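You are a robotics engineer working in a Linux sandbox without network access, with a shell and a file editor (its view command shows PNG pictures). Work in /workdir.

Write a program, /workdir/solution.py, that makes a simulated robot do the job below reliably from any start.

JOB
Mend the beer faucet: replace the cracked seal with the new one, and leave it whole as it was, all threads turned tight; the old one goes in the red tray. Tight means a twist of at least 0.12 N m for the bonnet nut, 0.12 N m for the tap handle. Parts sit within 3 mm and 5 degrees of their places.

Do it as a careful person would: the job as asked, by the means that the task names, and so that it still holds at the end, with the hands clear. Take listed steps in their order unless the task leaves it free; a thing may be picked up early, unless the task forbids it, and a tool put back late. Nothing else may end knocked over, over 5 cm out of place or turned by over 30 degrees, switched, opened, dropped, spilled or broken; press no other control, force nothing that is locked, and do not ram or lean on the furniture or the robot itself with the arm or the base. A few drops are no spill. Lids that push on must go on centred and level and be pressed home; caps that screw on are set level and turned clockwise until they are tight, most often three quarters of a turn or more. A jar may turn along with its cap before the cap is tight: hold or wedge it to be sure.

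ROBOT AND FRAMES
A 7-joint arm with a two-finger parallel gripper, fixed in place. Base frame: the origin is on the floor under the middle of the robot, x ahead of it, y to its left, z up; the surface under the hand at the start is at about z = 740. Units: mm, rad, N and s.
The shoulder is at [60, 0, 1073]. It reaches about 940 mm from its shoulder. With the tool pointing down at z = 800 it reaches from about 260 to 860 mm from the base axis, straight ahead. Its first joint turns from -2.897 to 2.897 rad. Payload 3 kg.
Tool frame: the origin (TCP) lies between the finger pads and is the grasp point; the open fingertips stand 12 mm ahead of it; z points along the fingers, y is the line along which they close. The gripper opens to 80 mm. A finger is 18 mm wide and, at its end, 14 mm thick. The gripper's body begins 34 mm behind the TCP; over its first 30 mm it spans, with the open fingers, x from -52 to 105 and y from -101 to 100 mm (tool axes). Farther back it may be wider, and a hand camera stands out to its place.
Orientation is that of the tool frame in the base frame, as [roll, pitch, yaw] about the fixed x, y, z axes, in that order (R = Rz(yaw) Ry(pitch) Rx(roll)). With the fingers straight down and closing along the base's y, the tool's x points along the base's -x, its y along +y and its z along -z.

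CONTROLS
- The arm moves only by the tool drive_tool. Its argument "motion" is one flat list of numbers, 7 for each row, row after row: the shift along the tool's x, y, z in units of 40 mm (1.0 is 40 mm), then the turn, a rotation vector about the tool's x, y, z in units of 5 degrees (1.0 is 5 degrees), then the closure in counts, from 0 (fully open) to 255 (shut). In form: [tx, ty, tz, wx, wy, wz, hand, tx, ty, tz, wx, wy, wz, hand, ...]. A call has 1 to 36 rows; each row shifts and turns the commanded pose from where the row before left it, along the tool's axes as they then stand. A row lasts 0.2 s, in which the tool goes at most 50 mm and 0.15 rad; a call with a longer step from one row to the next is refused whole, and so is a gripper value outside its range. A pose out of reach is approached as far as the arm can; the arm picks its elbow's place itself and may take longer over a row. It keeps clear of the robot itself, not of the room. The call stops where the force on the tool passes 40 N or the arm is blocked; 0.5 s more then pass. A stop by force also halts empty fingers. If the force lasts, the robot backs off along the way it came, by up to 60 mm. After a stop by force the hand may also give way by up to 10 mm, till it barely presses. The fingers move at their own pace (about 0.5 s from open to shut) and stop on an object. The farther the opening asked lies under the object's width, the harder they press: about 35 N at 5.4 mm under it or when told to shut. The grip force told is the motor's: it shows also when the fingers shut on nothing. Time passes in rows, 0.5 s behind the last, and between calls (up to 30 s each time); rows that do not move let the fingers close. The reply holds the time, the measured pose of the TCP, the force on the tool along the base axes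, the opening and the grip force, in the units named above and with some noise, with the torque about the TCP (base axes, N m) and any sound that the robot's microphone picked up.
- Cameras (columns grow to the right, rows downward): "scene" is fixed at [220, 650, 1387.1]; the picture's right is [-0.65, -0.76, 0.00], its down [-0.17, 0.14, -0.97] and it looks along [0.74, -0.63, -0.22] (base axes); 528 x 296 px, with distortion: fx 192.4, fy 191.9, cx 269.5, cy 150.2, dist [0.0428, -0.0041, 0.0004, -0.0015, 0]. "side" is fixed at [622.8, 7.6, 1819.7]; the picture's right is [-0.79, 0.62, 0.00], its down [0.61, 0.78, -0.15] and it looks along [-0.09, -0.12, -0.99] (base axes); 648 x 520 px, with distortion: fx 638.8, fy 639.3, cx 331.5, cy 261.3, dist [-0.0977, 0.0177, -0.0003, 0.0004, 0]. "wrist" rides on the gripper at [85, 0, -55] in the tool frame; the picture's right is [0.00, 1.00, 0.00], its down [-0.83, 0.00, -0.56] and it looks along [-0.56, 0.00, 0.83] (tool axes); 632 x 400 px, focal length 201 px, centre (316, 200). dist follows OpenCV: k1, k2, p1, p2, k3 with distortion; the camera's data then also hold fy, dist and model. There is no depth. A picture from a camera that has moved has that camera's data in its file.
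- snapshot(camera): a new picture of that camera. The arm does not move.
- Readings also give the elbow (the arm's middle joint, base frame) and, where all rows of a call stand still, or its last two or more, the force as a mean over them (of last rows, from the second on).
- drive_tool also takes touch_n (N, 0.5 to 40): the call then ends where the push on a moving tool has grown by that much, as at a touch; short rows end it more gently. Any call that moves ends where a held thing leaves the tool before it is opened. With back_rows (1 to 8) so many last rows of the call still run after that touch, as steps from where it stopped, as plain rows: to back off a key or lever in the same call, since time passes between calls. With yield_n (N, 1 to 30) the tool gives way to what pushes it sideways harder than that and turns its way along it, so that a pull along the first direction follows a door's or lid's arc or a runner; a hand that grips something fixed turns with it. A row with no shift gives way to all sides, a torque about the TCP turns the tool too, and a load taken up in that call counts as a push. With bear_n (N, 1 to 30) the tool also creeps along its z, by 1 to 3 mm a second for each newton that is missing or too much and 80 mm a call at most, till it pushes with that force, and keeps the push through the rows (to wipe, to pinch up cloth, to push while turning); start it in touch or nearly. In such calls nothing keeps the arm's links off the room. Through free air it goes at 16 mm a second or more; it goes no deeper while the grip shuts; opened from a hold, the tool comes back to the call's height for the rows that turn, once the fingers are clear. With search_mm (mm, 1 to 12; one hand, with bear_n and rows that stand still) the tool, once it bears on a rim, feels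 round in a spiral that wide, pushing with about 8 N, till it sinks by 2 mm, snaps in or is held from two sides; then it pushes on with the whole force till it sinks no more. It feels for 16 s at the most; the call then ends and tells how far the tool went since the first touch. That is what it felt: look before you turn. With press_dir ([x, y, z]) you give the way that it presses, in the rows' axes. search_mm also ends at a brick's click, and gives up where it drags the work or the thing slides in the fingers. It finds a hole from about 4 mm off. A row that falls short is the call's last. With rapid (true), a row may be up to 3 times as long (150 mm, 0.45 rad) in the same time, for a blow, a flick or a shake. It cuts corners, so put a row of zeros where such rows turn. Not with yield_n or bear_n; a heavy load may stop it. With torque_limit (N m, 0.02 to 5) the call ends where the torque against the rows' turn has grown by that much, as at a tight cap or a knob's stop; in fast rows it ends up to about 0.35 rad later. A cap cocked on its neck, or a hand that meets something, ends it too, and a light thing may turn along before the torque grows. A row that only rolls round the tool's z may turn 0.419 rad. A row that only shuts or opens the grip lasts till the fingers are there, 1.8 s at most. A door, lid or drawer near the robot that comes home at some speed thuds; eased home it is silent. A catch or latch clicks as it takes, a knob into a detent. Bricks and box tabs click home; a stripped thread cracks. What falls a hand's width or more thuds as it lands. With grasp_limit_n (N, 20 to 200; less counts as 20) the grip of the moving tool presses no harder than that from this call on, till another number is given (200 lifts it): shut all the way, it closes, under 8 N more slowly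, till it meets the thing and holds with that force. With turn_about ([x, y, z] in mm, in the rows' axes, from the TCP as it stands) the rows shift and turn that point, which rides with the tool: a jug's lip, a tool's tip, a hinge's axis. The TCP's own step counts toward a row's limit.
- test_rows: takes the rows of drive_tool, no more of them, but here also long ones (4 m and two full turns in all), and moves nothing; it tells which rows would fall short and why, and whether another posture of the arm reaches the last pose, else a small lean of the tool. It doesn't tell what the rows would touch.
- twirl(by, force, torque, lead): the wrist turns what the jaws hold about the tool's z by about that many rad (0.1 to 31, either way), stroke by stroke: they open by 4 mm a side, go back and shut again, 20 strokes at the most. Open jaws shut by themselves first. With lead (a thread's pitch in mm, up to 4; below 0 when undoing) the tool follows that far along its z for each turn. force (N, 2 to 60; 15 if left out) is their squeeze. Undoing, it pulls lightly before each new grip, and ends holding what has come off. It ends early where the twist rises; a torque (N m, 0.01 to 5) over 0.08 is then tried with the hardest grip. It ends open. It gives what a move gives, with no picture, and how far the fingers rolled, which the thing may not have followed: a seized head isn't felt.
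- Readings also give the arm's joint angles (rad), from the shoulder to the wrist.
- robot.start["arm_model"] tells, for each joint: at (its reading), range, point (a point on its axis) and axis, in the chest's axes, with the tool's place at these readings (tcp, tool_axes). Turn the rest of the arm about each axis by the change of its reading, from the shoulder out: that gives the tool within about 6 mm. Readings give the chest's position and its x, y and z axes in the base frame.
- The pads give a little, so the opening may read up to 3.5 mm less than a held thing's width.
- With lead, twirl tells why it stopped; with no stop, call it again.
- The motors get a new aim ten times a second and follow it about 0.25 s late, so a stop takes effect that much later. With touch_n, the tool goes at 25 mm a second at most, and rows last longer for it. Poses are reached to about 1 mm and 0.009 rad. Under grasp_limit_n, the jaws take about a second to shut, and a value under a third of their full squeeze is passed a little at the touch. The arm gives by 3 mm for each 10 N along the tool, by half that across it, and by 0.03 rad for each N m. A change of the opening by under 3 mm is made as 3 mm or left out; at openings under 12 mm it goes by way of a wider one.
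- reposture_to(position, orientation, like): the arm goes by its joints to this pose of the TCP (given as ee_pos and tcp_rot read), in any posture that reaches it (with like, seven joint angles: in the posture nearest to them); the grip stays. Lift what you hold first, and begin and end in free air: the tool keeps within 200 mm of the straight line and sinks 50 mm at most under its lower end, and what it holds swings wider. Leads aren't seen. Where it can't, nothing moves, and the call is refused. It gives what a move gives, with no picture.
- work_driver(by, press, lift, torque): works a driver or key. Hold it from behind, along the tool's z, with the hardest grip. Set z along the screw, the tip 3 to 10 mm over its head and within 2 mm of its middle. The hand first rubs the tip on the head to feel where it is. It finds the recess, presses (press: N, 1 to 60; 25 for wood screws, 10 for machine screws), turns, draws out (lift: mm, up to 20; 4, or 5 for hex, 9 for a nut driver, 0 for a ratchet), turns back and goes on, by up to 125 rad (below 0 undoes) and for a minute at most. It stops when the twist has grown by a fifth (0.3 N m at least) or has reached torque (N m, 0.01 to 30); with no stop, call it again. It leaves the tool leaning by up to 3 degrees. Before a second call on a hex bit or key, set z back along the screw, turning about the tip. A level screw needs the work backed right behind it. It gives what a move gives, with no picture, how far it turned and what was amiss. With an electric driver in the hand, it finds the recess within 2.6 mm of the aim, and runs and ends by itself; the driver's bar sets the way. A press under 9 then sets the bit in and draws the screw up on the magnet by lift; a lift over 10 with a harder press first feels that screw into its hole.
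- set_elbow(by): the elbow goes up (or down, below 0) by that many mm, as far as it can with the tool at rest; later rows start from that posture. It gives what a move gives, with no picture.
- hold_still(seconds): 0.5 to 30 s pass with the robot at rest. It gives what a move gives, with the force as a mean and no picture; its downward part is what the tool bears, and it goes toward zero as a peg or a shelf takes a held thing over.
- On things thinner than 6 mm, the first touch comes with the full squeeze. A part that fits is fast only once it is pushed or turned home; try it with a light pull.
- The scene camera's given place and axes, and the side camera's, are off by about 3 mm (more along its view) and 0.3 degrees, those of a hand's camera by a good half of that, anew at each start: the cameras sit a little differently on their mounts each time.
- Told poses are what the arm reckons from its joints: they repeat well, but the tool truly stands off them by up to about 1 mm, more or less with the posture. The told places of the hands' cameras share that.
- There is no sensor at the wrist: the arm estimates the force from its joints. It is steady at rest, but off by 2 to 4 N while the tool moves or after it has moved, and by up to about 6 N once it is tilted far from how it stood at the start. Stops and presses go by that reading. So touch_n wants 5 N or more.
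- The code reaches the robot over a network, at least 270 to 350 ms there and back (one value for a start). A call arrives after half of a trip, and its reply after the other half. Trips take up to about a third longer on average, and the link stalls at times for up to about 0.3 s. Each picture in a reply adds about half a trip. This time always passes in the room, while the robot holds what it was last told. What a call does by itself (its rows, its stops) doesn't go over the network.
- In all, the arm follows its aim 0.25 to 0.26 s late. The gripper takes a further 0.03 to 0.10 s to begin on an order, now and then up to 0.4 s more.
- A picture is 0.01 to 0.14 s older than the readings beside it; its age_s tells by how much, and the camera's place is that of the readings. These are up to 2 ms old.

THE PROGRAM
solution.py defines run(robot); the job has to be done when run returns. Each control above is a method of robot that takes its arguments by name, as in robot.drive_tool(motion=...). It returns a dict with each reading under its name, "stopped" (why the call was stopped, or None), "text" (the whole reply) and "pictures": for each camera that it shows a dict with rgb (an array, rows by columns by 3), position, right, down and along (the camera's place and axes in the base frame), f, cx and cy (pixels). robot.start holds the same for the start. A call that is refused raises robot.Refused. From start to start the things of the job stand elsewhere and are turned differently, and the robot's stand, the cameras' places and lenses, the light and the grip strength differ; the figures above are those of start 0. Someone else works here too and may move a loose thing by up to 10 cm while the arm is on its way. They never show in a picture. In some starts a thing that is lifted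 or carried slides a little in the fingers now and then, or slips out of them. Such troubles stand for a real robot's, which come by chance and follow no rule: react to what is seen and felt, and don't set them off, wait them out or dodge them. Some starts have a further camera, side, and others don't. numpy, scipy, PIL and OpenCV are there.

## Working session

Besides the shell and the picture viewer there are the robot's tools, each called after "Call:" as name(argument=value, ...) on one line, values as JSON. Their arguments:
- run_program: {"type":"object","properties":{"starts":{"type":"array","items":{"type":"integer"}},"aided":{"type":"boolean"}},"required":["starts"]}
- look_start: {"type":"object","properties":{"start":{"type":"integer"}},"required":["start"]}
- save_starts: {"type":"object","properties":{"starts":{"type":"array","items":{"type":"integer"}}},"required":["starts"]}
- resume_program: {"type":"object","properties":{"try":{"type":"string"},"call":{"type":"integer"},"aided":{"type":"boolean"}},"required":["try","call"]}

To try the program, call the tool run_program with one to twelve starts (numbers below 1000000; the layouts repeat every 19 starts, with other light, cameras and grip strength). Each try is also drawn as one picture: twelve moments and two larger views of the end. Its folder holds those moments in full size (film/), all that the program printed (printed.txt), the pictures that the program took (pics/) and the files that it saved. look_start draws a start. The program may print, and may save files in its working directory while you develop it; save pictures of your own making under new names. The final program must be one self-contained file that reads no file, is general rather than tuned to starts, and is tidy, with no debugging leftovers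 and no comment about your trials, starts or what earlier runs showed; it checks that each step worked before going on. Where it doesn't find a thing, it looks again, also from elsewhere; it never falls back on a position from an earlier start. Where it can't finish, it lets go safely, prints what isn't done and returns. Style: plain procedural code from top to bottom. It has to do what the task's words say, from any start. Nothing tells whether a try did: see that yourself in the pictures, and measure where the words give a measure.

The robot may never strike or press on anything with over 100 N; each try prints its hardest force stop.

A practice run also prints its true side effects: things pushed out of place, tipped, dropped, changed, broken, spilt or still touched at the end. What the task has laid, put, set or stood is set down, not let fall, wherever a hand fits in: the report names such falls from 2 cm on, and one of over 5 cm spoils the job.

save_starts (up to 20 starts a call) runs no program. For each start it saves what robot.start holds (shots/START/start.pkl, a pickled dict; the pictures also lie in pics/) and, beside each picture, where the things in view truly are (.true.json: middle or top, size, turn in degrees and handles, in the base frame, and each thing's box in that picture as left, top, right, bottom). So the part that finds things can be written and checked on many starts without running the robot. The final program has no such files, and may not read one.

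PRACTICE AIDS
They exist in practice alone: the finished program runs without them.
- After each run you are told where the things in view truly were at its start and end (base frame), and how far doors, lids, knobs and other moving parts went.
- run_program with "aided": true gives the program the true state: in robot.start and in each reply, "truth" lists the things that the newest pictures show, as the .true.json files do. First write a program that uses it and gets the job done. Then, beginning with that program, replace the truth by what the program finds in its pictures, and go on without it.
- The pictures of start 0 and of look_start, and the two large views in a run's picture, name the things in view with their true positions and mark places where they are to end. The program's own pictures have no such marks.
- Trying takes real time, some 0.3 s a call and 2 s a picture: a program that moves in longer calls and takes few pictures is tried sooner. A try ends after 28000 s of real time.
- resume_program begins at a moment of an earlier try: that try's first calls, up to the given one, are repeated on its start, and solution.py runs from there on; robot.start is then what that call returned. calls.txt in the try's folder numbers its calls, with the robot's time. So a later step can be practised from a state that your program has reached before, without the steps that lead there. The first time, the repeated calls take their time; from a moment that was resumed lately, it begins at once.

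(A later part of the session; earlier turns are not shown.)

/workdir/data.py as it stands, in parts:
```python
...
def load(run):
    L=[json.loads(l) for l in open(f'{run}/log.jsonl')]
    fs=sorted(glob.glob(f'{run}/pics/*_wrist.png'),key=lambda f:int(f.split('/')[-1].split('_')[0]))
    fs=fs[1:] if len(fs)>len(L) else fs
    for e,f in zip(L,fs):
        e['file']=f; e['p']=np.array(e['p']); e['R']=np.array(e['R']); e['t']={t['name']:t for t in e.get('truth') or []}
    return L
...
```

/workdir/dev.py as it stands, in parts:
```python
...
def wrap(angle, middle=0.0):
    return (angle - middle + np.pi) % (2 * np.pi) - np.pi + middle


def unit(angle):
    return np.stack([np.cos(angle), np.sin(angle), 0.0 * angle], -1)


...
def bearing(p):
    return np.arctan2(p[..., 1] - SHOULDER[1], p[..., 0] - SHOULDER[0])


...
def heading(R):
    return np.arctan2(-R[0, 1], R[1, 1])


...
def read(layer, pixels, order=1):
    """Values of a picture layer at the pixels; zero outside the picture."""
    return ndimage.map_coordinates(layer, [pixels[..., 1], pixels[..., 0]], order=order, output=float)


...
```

```bash
cd /workdir && sed -E 's/(cracked seal|bonnet nut|tap handle) \[[^;]*;//g' runs/042_start238/trace.txt | awk '/ in tray/{f=1} f' | grep -v "^  fit" | sed -n 8,100p | cut -c1-165; grep -h "## slid" runs/042*/trace.txt | tr '\n' ';' | sed 's/## //g'
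```

```text
  LOOK 27 stem new seal [-9.0, 809.0, 750.0] 0;   
## axis [-0.06  0.25  0.  ] 3 0.37
    t439.4 p[174.4, 683.2, 913.4] r[3.142, 0.003, -2.355] F[0.9, 0.5, -0.1] Tz0.24 w51.0 q7 0.745 
    t442.7 p[174.2, 683.5, 879.2] r[3.142, 0.003, -2.355] F[0.5, 1.4, 0.2] Tz0.26 w12.8 q7 0.756 
    t445.8 p[174.1, 683.1, 871.1] r[3.142, 0.003, -2.355] F[0.9, 0.0, 0.1] Tz0.19 w12.8 q7 0.757 
    t447.8 p[174.5, 683.4, 989.8] r[-3.14, 0.002, -2.355] F[0.4, -0.2, -0.5] Tz0.23 w79.8 q7 0.726 
    t450.1 p[-5.9, 746.6, 990.4] r[-3.136, -0.002, -1.477] F[0.4, 1.4, -0.2] Tz0.11 w79.8 q7 0.154 
  LOOK 28 high new seal [-9.0, 809.0, 750.0] 0;  
  blob new seal [ -9.09 812.47 744.8 ] 384.86 1.0
  heading -0.0 0.35 0 7.5
    t452.6 p[-3.8, 744.3, 991.3] r[3.14, 0.356, -1.489] F[1.1, 1.5, -0.5] Tz0.28 w54.8 q7 0.243 
    t462.0 p[-8.8, 799.4, 782.8] r[3.141, 0.347, -1.489] F[2.5, 0.3, 0.1] Tz0.32 w39.9 q7 0.279 
  LOOK 29 hover new seal [-9.0, 809.0, 750.0] 0;  
  posture upright [ -8.75 810.14 746.  ] None
    t464.0 p[-8.5, 808.2, 770.2] r[3.14, 0.344, -1.482] F[2.0, 2.0, -0.1] Tz0.28 w23.7 q7 0.25 
    t465.2 p[-9.0, 806.5, 770.5] r[3.137, 0.353, -1.492] F[0.7, 1.4, -0.2] Tz0.24 w23.7 q7 0.267 
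    t466.2 p[-8.0, 807.2, 770.8] r[3.137, 0.353, -1.494] F[1.4, 1.6, -0.1] Tz0.32 w23.7 q7 0.265 
    t467.3 p[-8.0, 807.2, 770.9] r[3.137, 0.353, -1.494] F[1.5, 1.5, -0.2] Tz0.3 w23.7 q7 0.265 
    t468.3 p[-8.6, 805.8, 769.9] r[3.136, 0.354, -1.492] F[1.4, 1.6, 0.0] Tz0.36 w23.7 q7 0.269 
    t469.4 p[-9.2, 806.6, 769.4] r[3.136, 0.353, -1.492] F[1.7, 1.0, 0.4] Tz0.39 w23.7 q7 0.267 
    t473.3 p[-9.0, 807.6, 760.5] r[3.138, 0.353, -1.494] F[0.9, 1.6, 1.6] Tz0.17 w23.5 q7 0.265 stopped in row 15: the force on the tool changed by as much as was as
## level new seal 3.08 0
    t474.4 p[-7.6, 799.9, 761.9] r[3.138, 0.354, -1.483] F[0.9, 1.7, 0.4] Tz0.25 w23.7 q7 0.271 
    t475.5 p[-7.8, 799.9, 761.6] r[3.137, 0.352, -1.485] F[1.0, 1.8, 0.6] Tz0.26 w23.7 q7 0.269 
    t476.5 p[-8.1, 800.7, 761.3] r[3.137, 0.352, -1.485] F[0.7, 2.4, 0.5] Tz0.2 w23.7 q7 0.269 
    t477.8 p[-8.2, 801.0, 762.1] r[-3.138, 0.354, -1.482] F[-0.4, 1.3, 0.9] Tz0.13 w17.0 q7 0.274 
  LOOK 30 gripped new seal [-9.0, 810.0, 751.0] 1;  
    t479.8 p[-6.9, 786.7, 787.0] r[-3.14, 0.354, -1.482] F[0.8, 0.7, -0.2] Tz0.18 w17.0 q7 0.297 
    t482.4 p[-4.4, 760.1, 926.0] r[-3.14, 0.354, -1.483] F[0.9, 1.4, 0.8] Tz0.14 w17.0 q7 0.267 
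    t485.9 p[173.2, 681.7, 926.3] r[3.141, 0.347, -1.73] F[0.9, 1.6, 0.6] Tz0.14 w17.0 q7 0.251 
  LOOK 31 over stem new seal [175.0, 689.0, 915.0] 1;  
    t488.0 p[173.4, 680.9, 920.2] r[-3.14, 0.347, -1.73] F[0.9, 1.6, 0.2] Tz0.13 w17.0 q7 0.257 
    t489.1 p[174.5, 681.4, 920.3] r[-3.14, 0.347, -1.738] F[1.1, 1.3, 0.4] Tz0.1 w17.0 q7 0.267 
    t490.1 p[173.4, 681.0, 919.4] r[-3.14, 0.347, -1.737] F[0.8, 1.3, 0.0] Tz0.18 w17.0 q7 0.269 
    t491.2 p[173.9, 681.1, 919.9] r[-3.14, 0.347, -1.738] F[1.0, 1.2, -0.1] Tz0.17 w17.0 q7 0.267 
    t494.1 p[174.7, 681.6, 911.8] r[-3.14, 0.354, -1.738] F[0.5, 1.1, 0.8] Tz0.24 w17.0 q7 0.278 stopped in row 10: the force on the tool changed by as much as was a
## slide new seal 43.77 True
    t501.4 p[174.0, 684.7, 904.8] r[3.138, 0.358, -1.74] F[0.8, 2.4, 0.4] Tz0.13 w17.0 q7 0.284 stopped in row 10: it sank and bears again, or is held from two sides
## STOP 501.4 stopped in row 10: it sank and bears again, or is held from two sides; the commanded pose is now the measured one
    t503.1 p[174.1, 685.1, 904.4] r[3.138, 0.358, -1.74] F[0.8, 2.7, 0.0] Tz0.15 w17.0 q7 0.284 stopped in row 4: the force on the tool changed by as much as was ask
## slide new seal 36.37 True
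    t505.4 p[174.0, 685.1, 951.6] r[3.138, 0.358, -1.74] F[0.8, 2.4, -0.7] Tz0.11 w17.0 q7 0.239 
    t506.5 p[175.0, 687.3, 952.6] r[3.138, 0.36, -1.74] F[0.7, 1.6, -0.2] Tz0.13 w17.0 q7 0.237 
    t513.8 p[175.5, 687.5, 904.7] r[3.138, 0.358, -1.74] F[1.4, 1.7, 1.2] Tz0.27 w17.0 q7 0.281 
    t515.3 p[174.7, 688.1, 923.0] r[3.138, 0.358, -1.74] F[1.1, 1.0, 0.4] Tz0.13 w17.0 q7 0.267 
    t516.4 p[174.5, 680.5, 922.6] r[3.138, 0.359, -1.74] F[-0.3, 1.5, 0.2] Tz0.16 w17.0 q7 0.267 
    t517.4 p[174.3, 680.7, 920.6] r[3.138, 0.358, -1.74] F[-0.7, 0.9, -0.2] Tz0.28 w17.0 q7 0.269 
    t518.5 p[174.1, 680.7, 919.3] r[-3.141, 0.351, -1.738] F[-0.3, 0.8, -0.4] Tz0.35 w17.0 q7 0.271 
    t522.1 p[173.7, 681.6, 905.3] r[-3.141, 0.354, -1.74] F[1.1, 1.3, 1.6] Tz0.33 w17.0 q7 0.288 stopped in row 14: the force on the tool changed by as much as was a
## slide new seal 37.27 True
    t529.6 p[172.6, 688.1, 899.4] r[3.14, 0.352, -1.738] F[1.6, 2.3, -0.3] Tz0.26 w17.0 q7 0.288 stopped in row 10: it sank and bears again, or is held from two side
## STOP 529.6 stopped in row 10: it sank and bears again, or is held from two sides; the commanded pose is now the measured one
    t535.3 p[172.3, 688.4, 870.0] r[3.14, 0.352, -1.738] F[0.1, 2.6, 0.7] Tz0.28 w17.0 q7 0.314 stopped in row 24: the force on the tool changed by as much as was as
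## slide new seal 1.97 True
    t536.5 p[172.4, 688.3, 869.9] r[3.14, 0.352, -1.738] F[0.6, 2.2, 0.2] Tz0.29 w36.1 q7 0.316  heard=thud
    t538.0 p[173.0, 688.4, 915.2] r[3.14, 0.352, -1.737] F[1.0, 1.4, -0.2] Tz0.17 w79.6 q7 0.274 
    t541.2 p[173.8, 683.3, 916.9] r[3.136, -0.002, -2.855] F[0.4, 0.2, 0.6] Tz0.17 w79.6 q7 1.196 
  LOOK 32 stem new seal [185.0, 740.0, 759.0] 0;   
    t544.2 p[174.0, 683.3, 915.7] r[-3.136, -0.003, -1.806] F[-0.1, -0.5, -0.8] Tz0.21 w79.6 q7 0.229 
  LOOK 33 stem new seal [185.0, 740.0, 759.0] 0;  
    t546.4 p[174.5, 683.5, 916.1] r[3.137, 0.002, -2.36] F[0.0, 1.6, -0.3] Tz0.28 w79.6 q7 0.737 
  LOOK 34 stem new seal [185.0, 740.0, 759.0] 0;   
## axis [0.13 0.05 0.  ] 3 0.16
    t548.0 p[174.8, 683.6, 913.5] r[-3.142, -0.002, -2.358] F[0.4, 0.5, -0.2] Tz0.24 w64.7 q7 0.737 
    t549.0 p[174.5, 683.5, 914.0] r[-3.14, -0.002, -2.356] F[0.7, 0.6, -0.7] Tz0.31 w34.9 q7 0.737 
    t552.3 p[174.3, 683.1, 879.5] r[-3.14, -0.002, -2.356] F[1.1, 0.4, 0.3] Tz0.21 w14.7 q7 0.745 
    t555.4 p[174.6, 683.5, 871.1] r[-3.14, -0.002, -2.356] F[0.3, 1.2, 0.6] Tz0.06 w14.7 q7 0.749 
## TROUBLE the new seal is not on the faucet
    t556.6 p[174.5, 683.7, 870.3] r[-3.14, -0.002, -2.356] F[0.3, 1.3, 0.6] Tz0.12 w30.7 q7 0.749 
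    t558.7 p[174.9, 683.3, 989.8] r[3.141, -0.002, -2.356] F[0.5, 0.2, -1.8] Tz0.06 w30.7 q7 0.719 
    t560.4 p[174.4, 683.6, 916.0] r[-3.138, 0.005, -2.856] F[0.9, 0.7, -0.3] Tz0.24 w79.8 q7 1.21 
  LOOK 35 stem new seal [185.0, 740.0, 759.0] 0;   
    t563.4 p[173.9, 683.3, 916.3] r[-3.142, 0.002, -1.805] F[0.2, 0.6, 0.6] Tz0.22 w79.8 q7 0.232 
  LOOK 36 stem new seal [185.0, 740.0, 759.0] 0;  
    t565.8 p[174.3, 683.9, 915.8] r[3.138, 0.002, -2.358] F[0.6, 2.0, 1.4] Tz0.05 w79.8 q7 0.744 
  LOOK 37 stem new seal [185.0, 740.0, 759.0] 0;   
## axis [-0.11 -0.38  0.  ] 3 0.0
    t568.0 p[174.4, 682.8, 913.6] r[-3.14, -0.002, -2.356] F[1.1, 1.5, -0.1] Tz0.24 w50.2 q7 0.744 
    t571.2 p[174.0, 683.0, 879.3] r[-3.14, -0.002, -2.356] F[-0.7, 0.6, 0.8] Tz0.16 w12.0 q7 0.754 
    t574.3 p[174.2, 682.7, 870.6] r[-3.14, -0.002, -2.356] F[0.2, 1.6, 0.2] Tz0.15 w12.0 q7 0.757 
    t576.3 p[174.8, 683.0, 989.5] r[-3.138, -0.002, -2.356] F[0.3, 0.9, -0.4] Tz0.22 w79.6 q7 0.724 
    t578.4 p[89.9, 598.3, 990.8] r[-3.141, 0.0, -1.612] F[1.4, 0.3, 0.0] Tz0.3 w79.6 q7 0.099 
  LOOK 38 high new seal [185.0, 740.0, 759.0] 0;   
    t580.6 p[53.7, 562.3, 988.9] r[3.138, 0.004, -1.569] F[1.0, -0.4, 1.1] Tz0.29 w79.6 q7 0.08 
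  LOOK 39 high new seal [185.0, 740.0, 759.0] 0;   
    t582.5 p[53.5, 562.5, 990.5] r[3.138, 0.004, -1.569] F[0.9, -0.2, 0.9] Tz0.24 w79.6 q7 0.079 
    t584.7 p[21.0, 749.1, 988.9] r[-3.14, -0.005, -1.517] F[0.5, 1.4, -0.2] Tz0.1 w79.6 q7 0.145 
  LOOK 40 high new seal [185.0, 740.0, 759.0] 0;  
    t586.6 p[21.3, 749.0, 990.9] r[-3.14, -0.004, -1.517] F[0.4, 1.1, -0.5] Tz0.1 w79.6 q7 0.143 
    t589.5 p[249.0, 530.6, 988.9] r[3.138, 0.002, -1.915] F[0.8, 0.1, 0.6] Tz0.21 w79.6 q7 0.049 
  LOOK 41 high new seal [185.0, 740.0, 759.0] 0;   
    t591.4 p[249.3, 530.6, 990.0] r[3.141, -0.002, -1.915] F[0.4, -0.2, 0.6] Tz0.26 w79.6 q7 0.051 
    t594.8 p[-70.0, 738.5, 991.5] r[3.14, 0.0, -1.401] F[1.5, -0.5, 0.2] Tz0.17 w79.6 q7 0.171 
slide new seal -0.6 True;slide bonnet nut -0.59 True;slide tap handle 0.34 True;slide new seal 0.2 True;slide bonnet nut 0.08 True;slide tap handle 0.31 True;slide new seal 0.4 True;slide bonnet nut 2.27 True;slide tap handle 0.39 True;slide new seal -1.0 True;slide bonnet nut 23.64 True;slide bonnet nut -0.26 True;slide tap handle 0.12 True;slide new seal 43.77 True;slide new seal 36.37 True;slide new seal 37.27 True;slide new seal 1.97 True;slide new seal -0.3 True;slide bonnet nut 23.91 True;slide bonnet nut 0.01 True;slide tap handle -0.09 True;slide new seal 40.9 True;slide new seal -0.0 True;slide bonnet nut 23.81 True;slide bonnet nut 0.11 True;slide tap handle 0.41 True;slide new seal 3.17 True;slide bonnet nut 0.06 True;slide tap handle 0.44 True;slide new seal 40.3 True;slide new seal -0.7 True;slide bonnet nut -0.03 True;slide tap handle 0.44 True;
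```

```bash
cd /workdir && cat > ev14.py <<'EOF'
# centring: hover fit error, gripped offset, error over the stem
import glob,re,sys,numpy as np,data
from dev import *
for r in sorted(sum([glob.glob(a) for a in sys.argv[1:]],[])):
    L=data.load(r); T=open(r+'/trace.txt').read()
    fin=[e['t']['tap handle']['centre'] for e in L if e['tag']=='done' and 'tap handle' in e['t']]
    for i,e in enumerate(L):
        if e['tag']!='over stem' or e['held'] not in e['t']: continue
        g,h=L[i-1],L[i-2]; n=e['held']
        seg=T[T.index(f"LOOK {h['n']} "):]; found=np.array(re.search(r'posture \w+ \[(.*?)\]',seg).group(1).split(),float)
        seg=T[T.index(f"LOOK {e['n']} "):]; seg=seg[:seg.index('LOOK',6)]
        sl=[round(float(x),1) for x in re.findall(r'## slide .* (\S+) \w+',seg)]
        P=[np.array(x.split(','),float) for x in re.findall(r' p\[(.*?)\]',seg)]
        k=[j for j,l in enumerate([l for l in seg.split('\n') if ' p[' in l]) if 'stopped' in l]
        loc=lambda e,d:np.round([d@unit(heading(e['R'])),d@unit(heading(e['R'])+np.pi/2)],1)
        c=lambda e:np.array(e['t'][n]['centre'])
        ax=[x['t']['bonnet nut']['centre'] for x in L[i+1:] if 'bonnet nut' in x['t'] and x['t']['bonnet nut']['centre'][2]>850 and x['held'] is None] or fin
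        lean=np.arccos(-e['R'][2,2]); first=P[k[0]] if k else P[-1]
        print(f"{r[5:]:13s}{n[:6]:7s}lean {lean:.2f} turn {wrap(heading(g['R'])-bearing(g['p'])):5.1f} fit err",loc(h,found-c(h)),'in hand',loc(g,c(g)-g['p']),loc(e,c(e)-e['p']),'miss',ax and loc(e,c(e)-e['p']+first-np.array(ax[0])),sl)
EOF
python ev14.py 'runs/042*' 'runs/027*'
```

```text
Traceback (most recent call last):
  File "/workdir/ev14.py", line 10, in <module>
    seg=T[T.index(f"LOOK {h['n']} "):]; found=np.array(re.search(r'posture \w+ \[(.*?)\]',seg).group(1).split(),float)
                                                       ^^^^^^^^^^^^^^^^^^^^^^^^^^^^^^^^^^^^^^^^^^^^^
AttributeError: 'NoneType' object has no attribute 'group'
```

```bash
cd /workdir && wc -l dev.py && cat dev.py | sed -n 1,420p
```

```text
1168 dev.py
"""Replaces the cracked seal of a beer faucet, guided by the wrist camera and by touch.

Lengths are in mm, angles in rad, places in the robot's base frame. A part's "foot" is the
middle of its underside. A "heading" is the compass direction in which the wrist camera looks.
"""
import json  #DEV
from itertools import islice
from types import SimpleNamespace as Record

import cv2
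import numpy as np
from scipy import ndimage
from scipy.spatial.transform import Rotation

UP = np.array([0.0, 0.0, 1.0])
SHOULDER = np.array([60.0, 0.0, 0.0])
BENCH = 740.0                   # height of the bench top
STEM_TOP = BENCH + 158
HIGH = BENCH + 250              # at this height the hand clears the faucet
OVER_LEAFLET = BENCH + 360      # and at this one, with a part in it, the leaflet behind the faucet
TIP = 12.0                      # the fingertips stand this far ahead of the TCP
HOVER = 32.0                    # things are measured with their top this far under the TCP
ROLL_LEFT, ROLL_RIGHT = -3.2, 0.3       # the last joint's stroke when screwing
TURNS = np.linspace(-1.3, 3.3, 47)      # headings that suit the wrist, counted from straight outward
FORWARD, BACKWARD = 0.43, -0.77         # how far the hand can lean while it is near the bench

# The ground map: a label for each cell of a grid on the bench's plane.
OTHER, BARE, MATTED, TRAY = range(4)
LEVELS = np.array([0.0, 0.0, 6.0, 4.0])         # their heights over the bench
CELL = 4.0
CELLS = np.stack(np.meshgrid(np.arange(-700, 1150, CELL), np.arange(-1100, 1100, CELL), [BENCH],
                             indexing="ij"), -1)[:, :, 0]

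# The faucet as blocks about its stem: (half width, from, to toward the spout, height).
FAUCET = [(60, -120, 70, 12), (16, -112, 54, 128), (28, -88, -60, 128), (8, -8, 8, 160)]

# seat: height of the foot on the faucet; grip: height of the TCP over the foot when held;
# rim: radius of its underside's rim; area: range of its size in a picture (mm^2); tints: colour weights that make it stand out;
# shapes: its outlines as (height, radius) profiles, with sign -1 for a hole.
HANDLE = Record(name="tap handle", width=26, height=82, seat=BENCH + 142, grip=56, rim=6.5, force=200,
                pitch=1.6, colour="black", area=(250, 2600), tints=[(-0.33, -0.33, -0.33)],
                shapes=[(1, [(14, 8.5), (66, 13), (79, 12), (82, 10)])])
NUT = Record(name="bonnet nut", width=27, height=21, seat=BENCH + 107, grip=20, rim=12, force=200,
             pitch=1.5, colour="chrome", area=(150, 1200), tints=[(0.2, 0.3, 0.5), (0.5, -1, 0.5), (-0.5, -0.5, 1)],
             shapes=[(1, [(21, 13.5)]), (-1, [(21, 4.8)])])
OLD_SEAL = Record(name="cracked seal", width=18, height=8, seat=BENCH + 115, grip=13.5, rim=6.5, force=20,
                  pitch=0, colour="brown", area=(40, 500), tints=[(1, -1, 0), (-1, 1, 0)],
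                  shapes=[(1, [(0, 9), (8, 9)])])
NEW_SEAL = Record(name="new seal", width=18, height=8, seat=BENCH + 115, grip=13.5, rim=6.5, force=20,
                  pitch=0, colour="blue", area=(60, 600), tints=[(-1, 0, 1)],
                  shapes=[(1, [(0, 9), (8, 9)])])
STEM = Record(name="stem", height=0, tints=[(0.5, 0.5, -1)], shapes=[(1, [(-16, 3.7), (-0.7, 3.8), (0, 3.3)])])

# Ways over the mast on the robot's stand, as (bearing, radius, height, heading, lean).
OVER_MAST = [
    [(2.4, 540, 1250, 2.0, 0), (3.0, 560, 1700, 3.0, 1.57), (3.0, 300, 1750, 3.0, 1.57), (1.0, 300, 1750, 1.0, 1.57)],
    [(2.4, 600, 1250, 2.0, 0), (2.8, 480, 1700, 2.8, 1.0), (2.8, 300, 1750, 2.8, 1.57), (1.0, 300, 1750, 1.0, 1.57)],
    [(2.4, 540, 1250, 2.0, 0), (3.0, 560, 1550, 3.0, 1.0), (3.0, 250, 1850, 3.0, 2.2), (1.0, 250, 1850, 1.0, 2.2)],
]


class Trouble(Exception):
    """A step did not work out."""


def log(*a):  #DEV
    with open("trace.txt", "a") as f:  #DEV
        print(*[np.round(x, 2) if isinstance(x, (float, np.ndarray)) else x for x in a], file=f)  #DEV
def say(*a):  #DEV
    log("##", *a)  #DEV
    if a[0] not in ("ring", "top", "slide", "tight", "level", "axis"): print(*[np.round(x, 1) if isinstance(x, (float, np.ndarray)) else x for x in a])  #DEV
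# ---------------------------------------------------------------- geometry

def wrap(angle, middle=0.0):
    return (angle - middle + np.pi) % (2 * np.pi) - np.pi + middle


def unit(angle):
    return np.stack([np.cos(angle), np.sin(angle), 0.0 * angle], -1)


def at(p, z):
    return np.array([p[0], p[1], z], float)


def apart(p, q):
    return np.linalg.norm((p - q)[..., :2], axis=-1)


def bearing(p):
    return np.arctan2(p[..., 1] - SHOULDER[1], p[..., 0] - SHOULDER[0])


def radius(p):
    return apart(p, SHOULDER)


def polar(angle, r, z):
    return at(SHOULDER + r * unit(angle), z)


def spin(vector):
    return Rotation.from_rotvec(vector).as_matrix()


def heading(R):
    return np.arctan2(-R[0, 1], R[1, 1])


def facing(head, lean=0.0):
    """The tool's orientation with the fingers down, leaning toward the heading."""
    return spin(head * UP) @ spin([0.0, -lean, 0.0]) @ np.diag([-1.0, 1.0, -1.0])


# ---------------------------------------------------------------- motion

def note(bot, reply):
    bot.p = np.array(reply["ee_pos"], float)
    bot.R = Rotation.from_euler("xyz", reply["tcp_rot"]).as_matrix()
    bot.roll = reply["joint angles"][6]
    bot.width = reply["grip_width"]
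    log(f"    t{reply['t']} p{reply['ee_pos']} r{reply['tcp_rot']} F{reply['ft_force']} Tz{reply['torque'][2]} w{bot.width} q7 {bot.roll} {(reply['stopped'] or '')[:170]}", *[f"{k}={v}" for k, v in reply.items() if "sound" in k or "heard" in k])  #DEV
    if reply["stopped"] and "as much as was asked" not in reply["stopped"] and "torque grew" not in reply["stopped"]: say("STOP", reply["t"], reply["stopped"][:160])  #DEV


def row(bot, shift=(0, 0, 0), turn=(0, 0, 0)):
    """One row of drive_tool; shift and turn are in the tool's axes."""
    return [*(np.asarray(shift) / 40), *(np.degrees(turn) / 5), 255 * (1 - bot.opening / 80)]


def drive(bot, rows, **options):
    """Runs the rows and tells whether they were stopped by a touch or a torque asked for."""
    for first in range(0, len(rows), 36):
        motion = [float(x) for one in rows[first:first + 36] for x in one]
        reply = bot.robot.drive_tool(motion=motion, **options)
        note(bot, reply)
        if bot.held and bot.width < 0.56 * bot.held_width:
            name, bot.held, bot.in_hand = bot.held.name, None, None
            bot.places[name] = at(bot.p, BENCH)
            raise Trouble(f"the {name} slipped out of the fingers")
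        if "out of reach" in reply["text"]:
            raise Trouble("a pose was out of reach")
        if reply["stopped"]:
            if not options.keys() & {"touch_n", "torque_limit", "search_mm"}:
                raise Trouble(f"the arm was stopped: {reply['stopped']}")
            return True
    return False


def path(bot, p0, R0, head0, p1, R1, head1, step, most=999):
    """Rows that swing round the shoulder from one pose to another, by unwrapped headings."""
    a, b = (np.array([bearing(p), radius(p), p[2]]) for p in (p0, p1))
    lean0, lean1 = spin(-head0 * UP) @ R0, spin(-head1 * UP) @ R1
    tilt = Rotation.from_matrix(lean0.T @ lean1).as_rotvec()
    length = np.linalg.norm((b - a) * [max(a[1], b[1]), 1, 1])
    count = int(np.clip(np.ceil(max(length / step, (np.linalg.norm(tilt) + abs(head1 - head0)) / 0.145)), 1, most))
    rows = []
    for s in np.arange(1, count + 1) / count:
        p, R = polar(*(a + (b - a) * s)), spin((head0 + (head1 - head0) * s) * UP) @ lean0 @ spin(tilt * s)
        rows.append(row(bot, R0.T @ (p - p0), Rotation.from_matrix(R0.T @ R).as_rotvec()))
        p0, R0 = p, R
    return rows


def move(bot, p, R=None, step=35.0, **options):
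    head0 = wrap(heading(bot.R), bearing(bot.p) - bot.roll)
    R, head1 = (bot.R, head0) if R is None else (R, wrap(heading(R), bearing(p) + 0.9))
    step = min(step, 16) if bot.held else step
    return drive(bot, path(bot, bot.p, bot.R, head0, p, R, head1, step), **options)


def settle(bot, p, R=None, step=15.0):
    """Moves, then takes out what the arm has left of the way."""
    move(bot, p, R, step)
    for _ in range(4):
        if apart(p, bot.p) < 0.4 and abs(p[2] - bot.p[2]) < 0.8:
            break
        drive(bot, [row(bot, 0.7 * bot.R.T @ (p - bot.p))])


def rise(bot, z, step=20.0):
    if bot.p[2] < z - 1:
        move(bot, at(bot.p, z), step=step)


def lower(bot, z, force=6, step=1.5):
    """Goes straight down to z at most, and tells whether something was touched on the way."""
    return move(bot, at(bot.p, z), step=step, touch_n=force) or bot.p[2] > z + 2


def carry_height(part):
    """At this height of the TCP the held part clears the stem, even if it slides down a little."""
    return STEM_TOP + part.grip + 12 + 0.3 * part.height


def behind_faucet(bot, p):
    return (p - bot.axis) @ unit(bot.front) > 60


def transit(bot, p, R):
    """Goes to a pose over the bench, rising first."""
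    if behind_faucet(bot, bot.p) or behind_faucet(bot, p):
        rise(bot, OVER_LEAFLET)
        move(bot, at(p, OVER_LEAFLET), R)
    else:
        rise(bot, p[2])
    move(bot, p, R)


def approach(bot, p, R):
    """Goes down among the things on the bench, slowly, and backs off if it meets one."""
    start = bot.p
    if move(bot, p, R, touch_n=12):
        bot.bumps.append((p, heading(R)))
        move(bot, start)
        raise Trouble("the hand met something on its way down")


def jaws(bot, opening):
    bot.held, bot.in_hand, bot.opening = None, None, opening
    drive(bot, [row(bot)])


def grasp(bot, part, slack=2.5):
    bot.opening = 0
    drive(bot, [row(bot)], grasp_limit_n=part.force)
    if abs(bot.width - part.width + 0.5) > slack:
        raise Trouble(f"the fingers missed the {part.name}")
    bot.held, bot.held_width = part, bot.width


def withdraw(bot, z):
    """Backs the hand out along its fingers, and straightens it on the way up to z."""
    if bot.R[2, 2] > -0.999:
        move(bot, bot.p - np.clip(z - bot.p[2], 0, 110) * bot.R[:, 2], step=15)
    move(bot, polar(bearing(bot.p), min(radius(bot.p), 770), max(z, bot.p[2])), facing(heading(bot.R)), step=20)


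def roll_rows(bot, goal):
    count = int(np.ceil(abs(goal - bot.roll) / 0.41 + 1e-6))
    return [row(bot, turn=(0, 0, (goal - bot.roll) / count))] * count


# ---------------------------------------------------------------- vision

def look(bot, tag=""):
    """A wrist picture with the camera's place corrected, and masks of the colours in it."""
    reply = bot.robot.snapshot(camera="wrist")  #DEV
    bot.n += 1; bot.truth = reply.get("truth")  #DEV
    with open("log.jsonl", "a") as f:  #DEV
        f.write(json.dumps(dict(n=bot.n, tag=tag, p=bot.p.tolist(), R=bot.R.tolist(), w=bot.width, lens=bot.lens.tolist(), held=bot.held and bot.held.name, truth=reply.get("truth"))) + "\n")  #DEV
    log("  LOOK", bot.n, tag, *[f"{t['name']} {t['centre']} {t['tilt']};" for t in reply.get("truth") or [] if t["name"] in ("new seal", "cracked seal", "bonnet nut", "tap handle")])  #DEV
    return describe(bot, reply["pictures"]["wrist"])  #DEV
    return describe(bot, bot.robot.snapshot(camera="wrist")["pictures"]["wrist"])


def describe(bot, picture):
    view = Record(rgb=picture["rgb"].astype(np.float32), f=picture["f"],
                  position=np.array(picture["position"]) - bot.R @ bot.lens,
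                  axes=np.array([picture["right"], picture["down"], picture["along"]]),
                  centre=np.array([picture["cx"], picture["cy"]]) - 0.5)
    v, u = np.indices(view.rgb.shape[:2])
    side = np.abs(u - view.centre[0])
    hand = (v > 365) | (v > 248) & (side < 128 + 0.9 * (v - 248)) & (side > (66 if bot.width > 75 else -1))
    view.clear = ~(hand | (v > 160) & (side < 45) & (bot.held is not None))

    smooth = cv2.GaussianBlur(view.rgb, (0, 0), 0.7) / 255
    hue, sat, val = cv2.split(cv2.cvtColor(smooth, cv2.COLOR_RGB2HSV))
    lit = val > 0.12
    view.olive = lit & (hue > 30) & (hue < 78) & (sat > 0.25) & (sat < 0.75)
    view.brown = lit & (hue >= 14)
    if bot.bench_colour is not None:
        bench_hue, bench_sat = bot.bench_colour
        view.olive &= (np.abs(hue - bench_hue) < 14) & (sat > bench_sat - 0.13)
        view.brown &= (hue < bench_hue - 7) & (sat > bench_sat + 0.1)
    view.green = lit & (hue > 95) & (hue < 185) & (sat > 0.25)
    view.blue = lit & (hue > 195) & (hue < 240) & (sat > 0.42)
    view.red = lit & ((hue < 14) | (hue > 345)) & (sat > 0.42)
    view.brown |= ndimage.binary_fill_holes(view.red) & ~view.red
    view.black = (val < 0.2) & (sat * val < 0.06)
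    view.ground = BARE * view.olive + MATTED * view.green + TRAY * view.red
    view.chrome = (view.ground == OTHER) & ~view.black & (sat < 0.4)
    view.hue, view.sat = hue, sat
    return view


def project(view, points):
    d = (points - view.position) @ view.axes.T
    return view.centre + view.f * d[..., :2] / np.maximum(d[..., 2:], 1e-3)


def onto_plane(view, pixels, z):
    rays = np.concatenate([(pixels - view.centre) / view.f, np.ones_like(pixels[..., :1])], -1) @ view.axes
    return view.position + rays * (z - view.position[2]) / np.minimum(rays[..., 2:], -1e-3)


def read(layer, pixels, order=1):
    """Values of a picture layer at the pixels; zero outside the picture."""
    return ndimage.map_coordinates(layer, [pixels[..., 1], pixels[..., 0]], order=order, output=float)


def outline(view, part, foot):
    """Points on the part's silhouette, from its foot, and their normals in the picture."""
    circle = unit(np.linspace(0, 2 * np.pi, 60, endpoint=False))
    points, normals = [], []
    for sign, profile in part.shapes:
        cloud = np.vstack([height * UP + r * circle for height, r in profile])
        if hasattr(part, "way"):
            cloud = cloud @ spin(part.tilt * unit(part.way + np.pi / 2)).T + part.height * UP
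        pixels = project(view, foot + cloud)
        hull = cv2.convexHull(pixels.astype(np.float32), returnPoints=False).ravel()
        hull = np.append(hull, hull[0])
        edges = np.diff(pixels[hull], axis=0)
        lengths = np.linalg.norm(edges, axis=1)
        way = np.append(0, np.cumsum(lengths))
        marks = np.linspace(0.01, way[-1], int(np.clip(way[-1] / 2, 24, 150)), endpoint=False)
        k = np.searchsorted(way, marks) - 1
        points.append(np.stack([np.interp(marks, way, c) for c in cloud[hull].T], 1))
        normals.append(sign * edges[k, ::-1] * [1, -1] / lengths[k, None])
    points, normals = np.vstack(points), np.vstack(normals)
    real = points[:, 2] > -15       # the stem's outline is open at its lower end
    return points[real], normals[real]


def contrast(layer, pixels, normals):
    return read(layer, pixels - normals) - read(layer, pixels + normals)


def fit(view, part, guess, reach=8.0):
    """Lays the part's outline on the picture's edges: its foot, and the share of it that matches."""
    points, normals = outline(view, part, guess)
    offsets = np.arange(-reach, reach + 0.1, np.clip(reach / 25, 0.8, 2.2))
    feet = guess + np.stack(np.meshgrid(offsets, offsets, [0.0]), -1).reshape(-1, 3)
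    pixels = project(view, feet[:, None] + points)
    results = []
    for tint in part.tints:
        layer = view.rgb @ np.float32(tint)
        steps = contrast(layer, pixels, 2 * normals)
        scores = (steps / np.sqrt(np.abs(steps) + 4)).mean(1)
        for _ in range(3):
            results.append(refine(view, layer, part, feet[scores.argmax()]))
            scores[apart(feet, feet[scores.argmax()]) < 2.5] = -np.inf
    foot, match = max(results, key=lambda result: result[1])
    log("  fit", part.name, foot, "off", (foot - guess)[:2], "match", match)  #DEV
    return foot, match


def refine(view, layer, part, guess):
    foot = guess
    for span in (3.0, 2.5, 2.0, 2.0):
        points, normals = outline(view, part, foot)
        pixels = project(view, foot + points)
        across = np.arange(-span, span + 0.01, 0.1)
        steps = contrast(layer, pixels + across[:, None, None] * normals, 0.8 * normals)
        peak = steps.max(0)
        crest = np.maximum(steps - 0.6 * peak, 0) + 1e-9
        miss = across @ crest / crest.sum(0)
        sharp = (peak > 5) & (np.abs(across[steps.argmax(0)]) < span - 0.15)
        J = np.stack([((project(view, foot + points + e) - pixels) * normals).sum(1) for e in np.eye(3)], 1)
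        shift = np.zeros(3)
        for _ in range(8):
            weighted = J.T * sharp * np.minimum(peak / 25, 1) / (1 + 4 * (miss - J @ shift) ** 2)
            shift = np.linalg.solve(weighted @ J + np.diag([0.01, 0.01, 0.1]),
                                    weighted @ miss + 0.1 * (guess[2] - foot[2]) * UP)
        foot = foot + shift
    top = onto_plane(view, project(view, foot + part.height * UP), guess[2] + part.height)
    return at(top, guess[2]), np.mean(sharp & (np.abs(miss - J @ shift) < 0.8))


def top_edge(part):
    """The part with only its upper edge for an outline, which shows even if the rest is hidden."""
    return Record(name=part.name, height=part.height, tints=part.tints, shapes=[(1, [(part.height, part.width / 2)])])


def on_its_side(part, way):
    """The part as it lies with its top toward a heading; its foot is then under its thickest place."""
    middle, tilt = (65, 1.51) if part is HANDLE else (part.height / 2, np.pi / 2)
    return Record(name=part.name, height=part.width / 2, tints=part.tints, way=way, tilt=tilt,
                  shapes=[(1, [(height - middle, r) for height, r in part.shapes[0][1]])])


def fit_lying(view, part, guess):
    """The foot, heading and match of a part that lies on its side."""
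    way = 0.0
    for spread in (np.arange(0, np.pi, 0.17), np.linspace(-0.16, 0.16, 9)):
        fits = [(*fit(view, on_its_side(part, one), guess, 12 + part.height / 2), one)
                for one in np.append(way + spread, way + spread + np.pi)]
        foot, match, way = max(fits, key=lambda result: result[1])
    return foot, way, match


def knurls(view, place):
    """The heading of the nut's axis if it lies on its side there, and how plainly it shows.

    Its outline is lost in what it mirrors, but its knurls show as stripes along its axis."""
    offsets = np.arange(-24, 24.1, 0.6)
    points = place + np.stack(np.meshgrid(offsets, offsets, [NUT.width - 3], indexing="ij"), -1)[:, :, 0]
    patch = np.log(read(view.rgb.mean(2), project(view, points)) + 30)
    slopes = np.gradient(patch - ndimage.gaussian_filter(patch, 3))
    doubled = (slopes[0] + 1j * slopes[1]) ** 2
    stripes = np.average(doubled / (np.abs(doubled) + 0.004), weights=np.exp(-apart(points, place) ** 2 / 100))
    log("  knurls", np.angle(stripes) / 2 + np.pi / 2, np.abs(stripes))  #DEV
    return np.angle(stripes) / 2 + np.pi / 2, np.abs(stripes)


def round_about(view, layer, centre, distance):
    """Values of a picture layer along a level circle."""
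    return read(layer, project(view, centre + distance * unit(np.linspace(0, 2 * np.pi, 48))))


def cell_of(points):
    index = np.round((points - CELLS[0, 0])[..., :2] / CELL).astype(int)
    return tuple(np.moveaxis(np.clip(index, 0, np.array(CELLS.shape[:2]) - 1), -1, 0))


def ground_in(view):
    """The ground map as this view shows it, and which of its cells the view shows."""
    pixels = project(view, CELLS)
    seen = read(view.clear, pixels, 0) > 0
    return read(view.ground, pixels, 0).astype(int) * seen, seen
```

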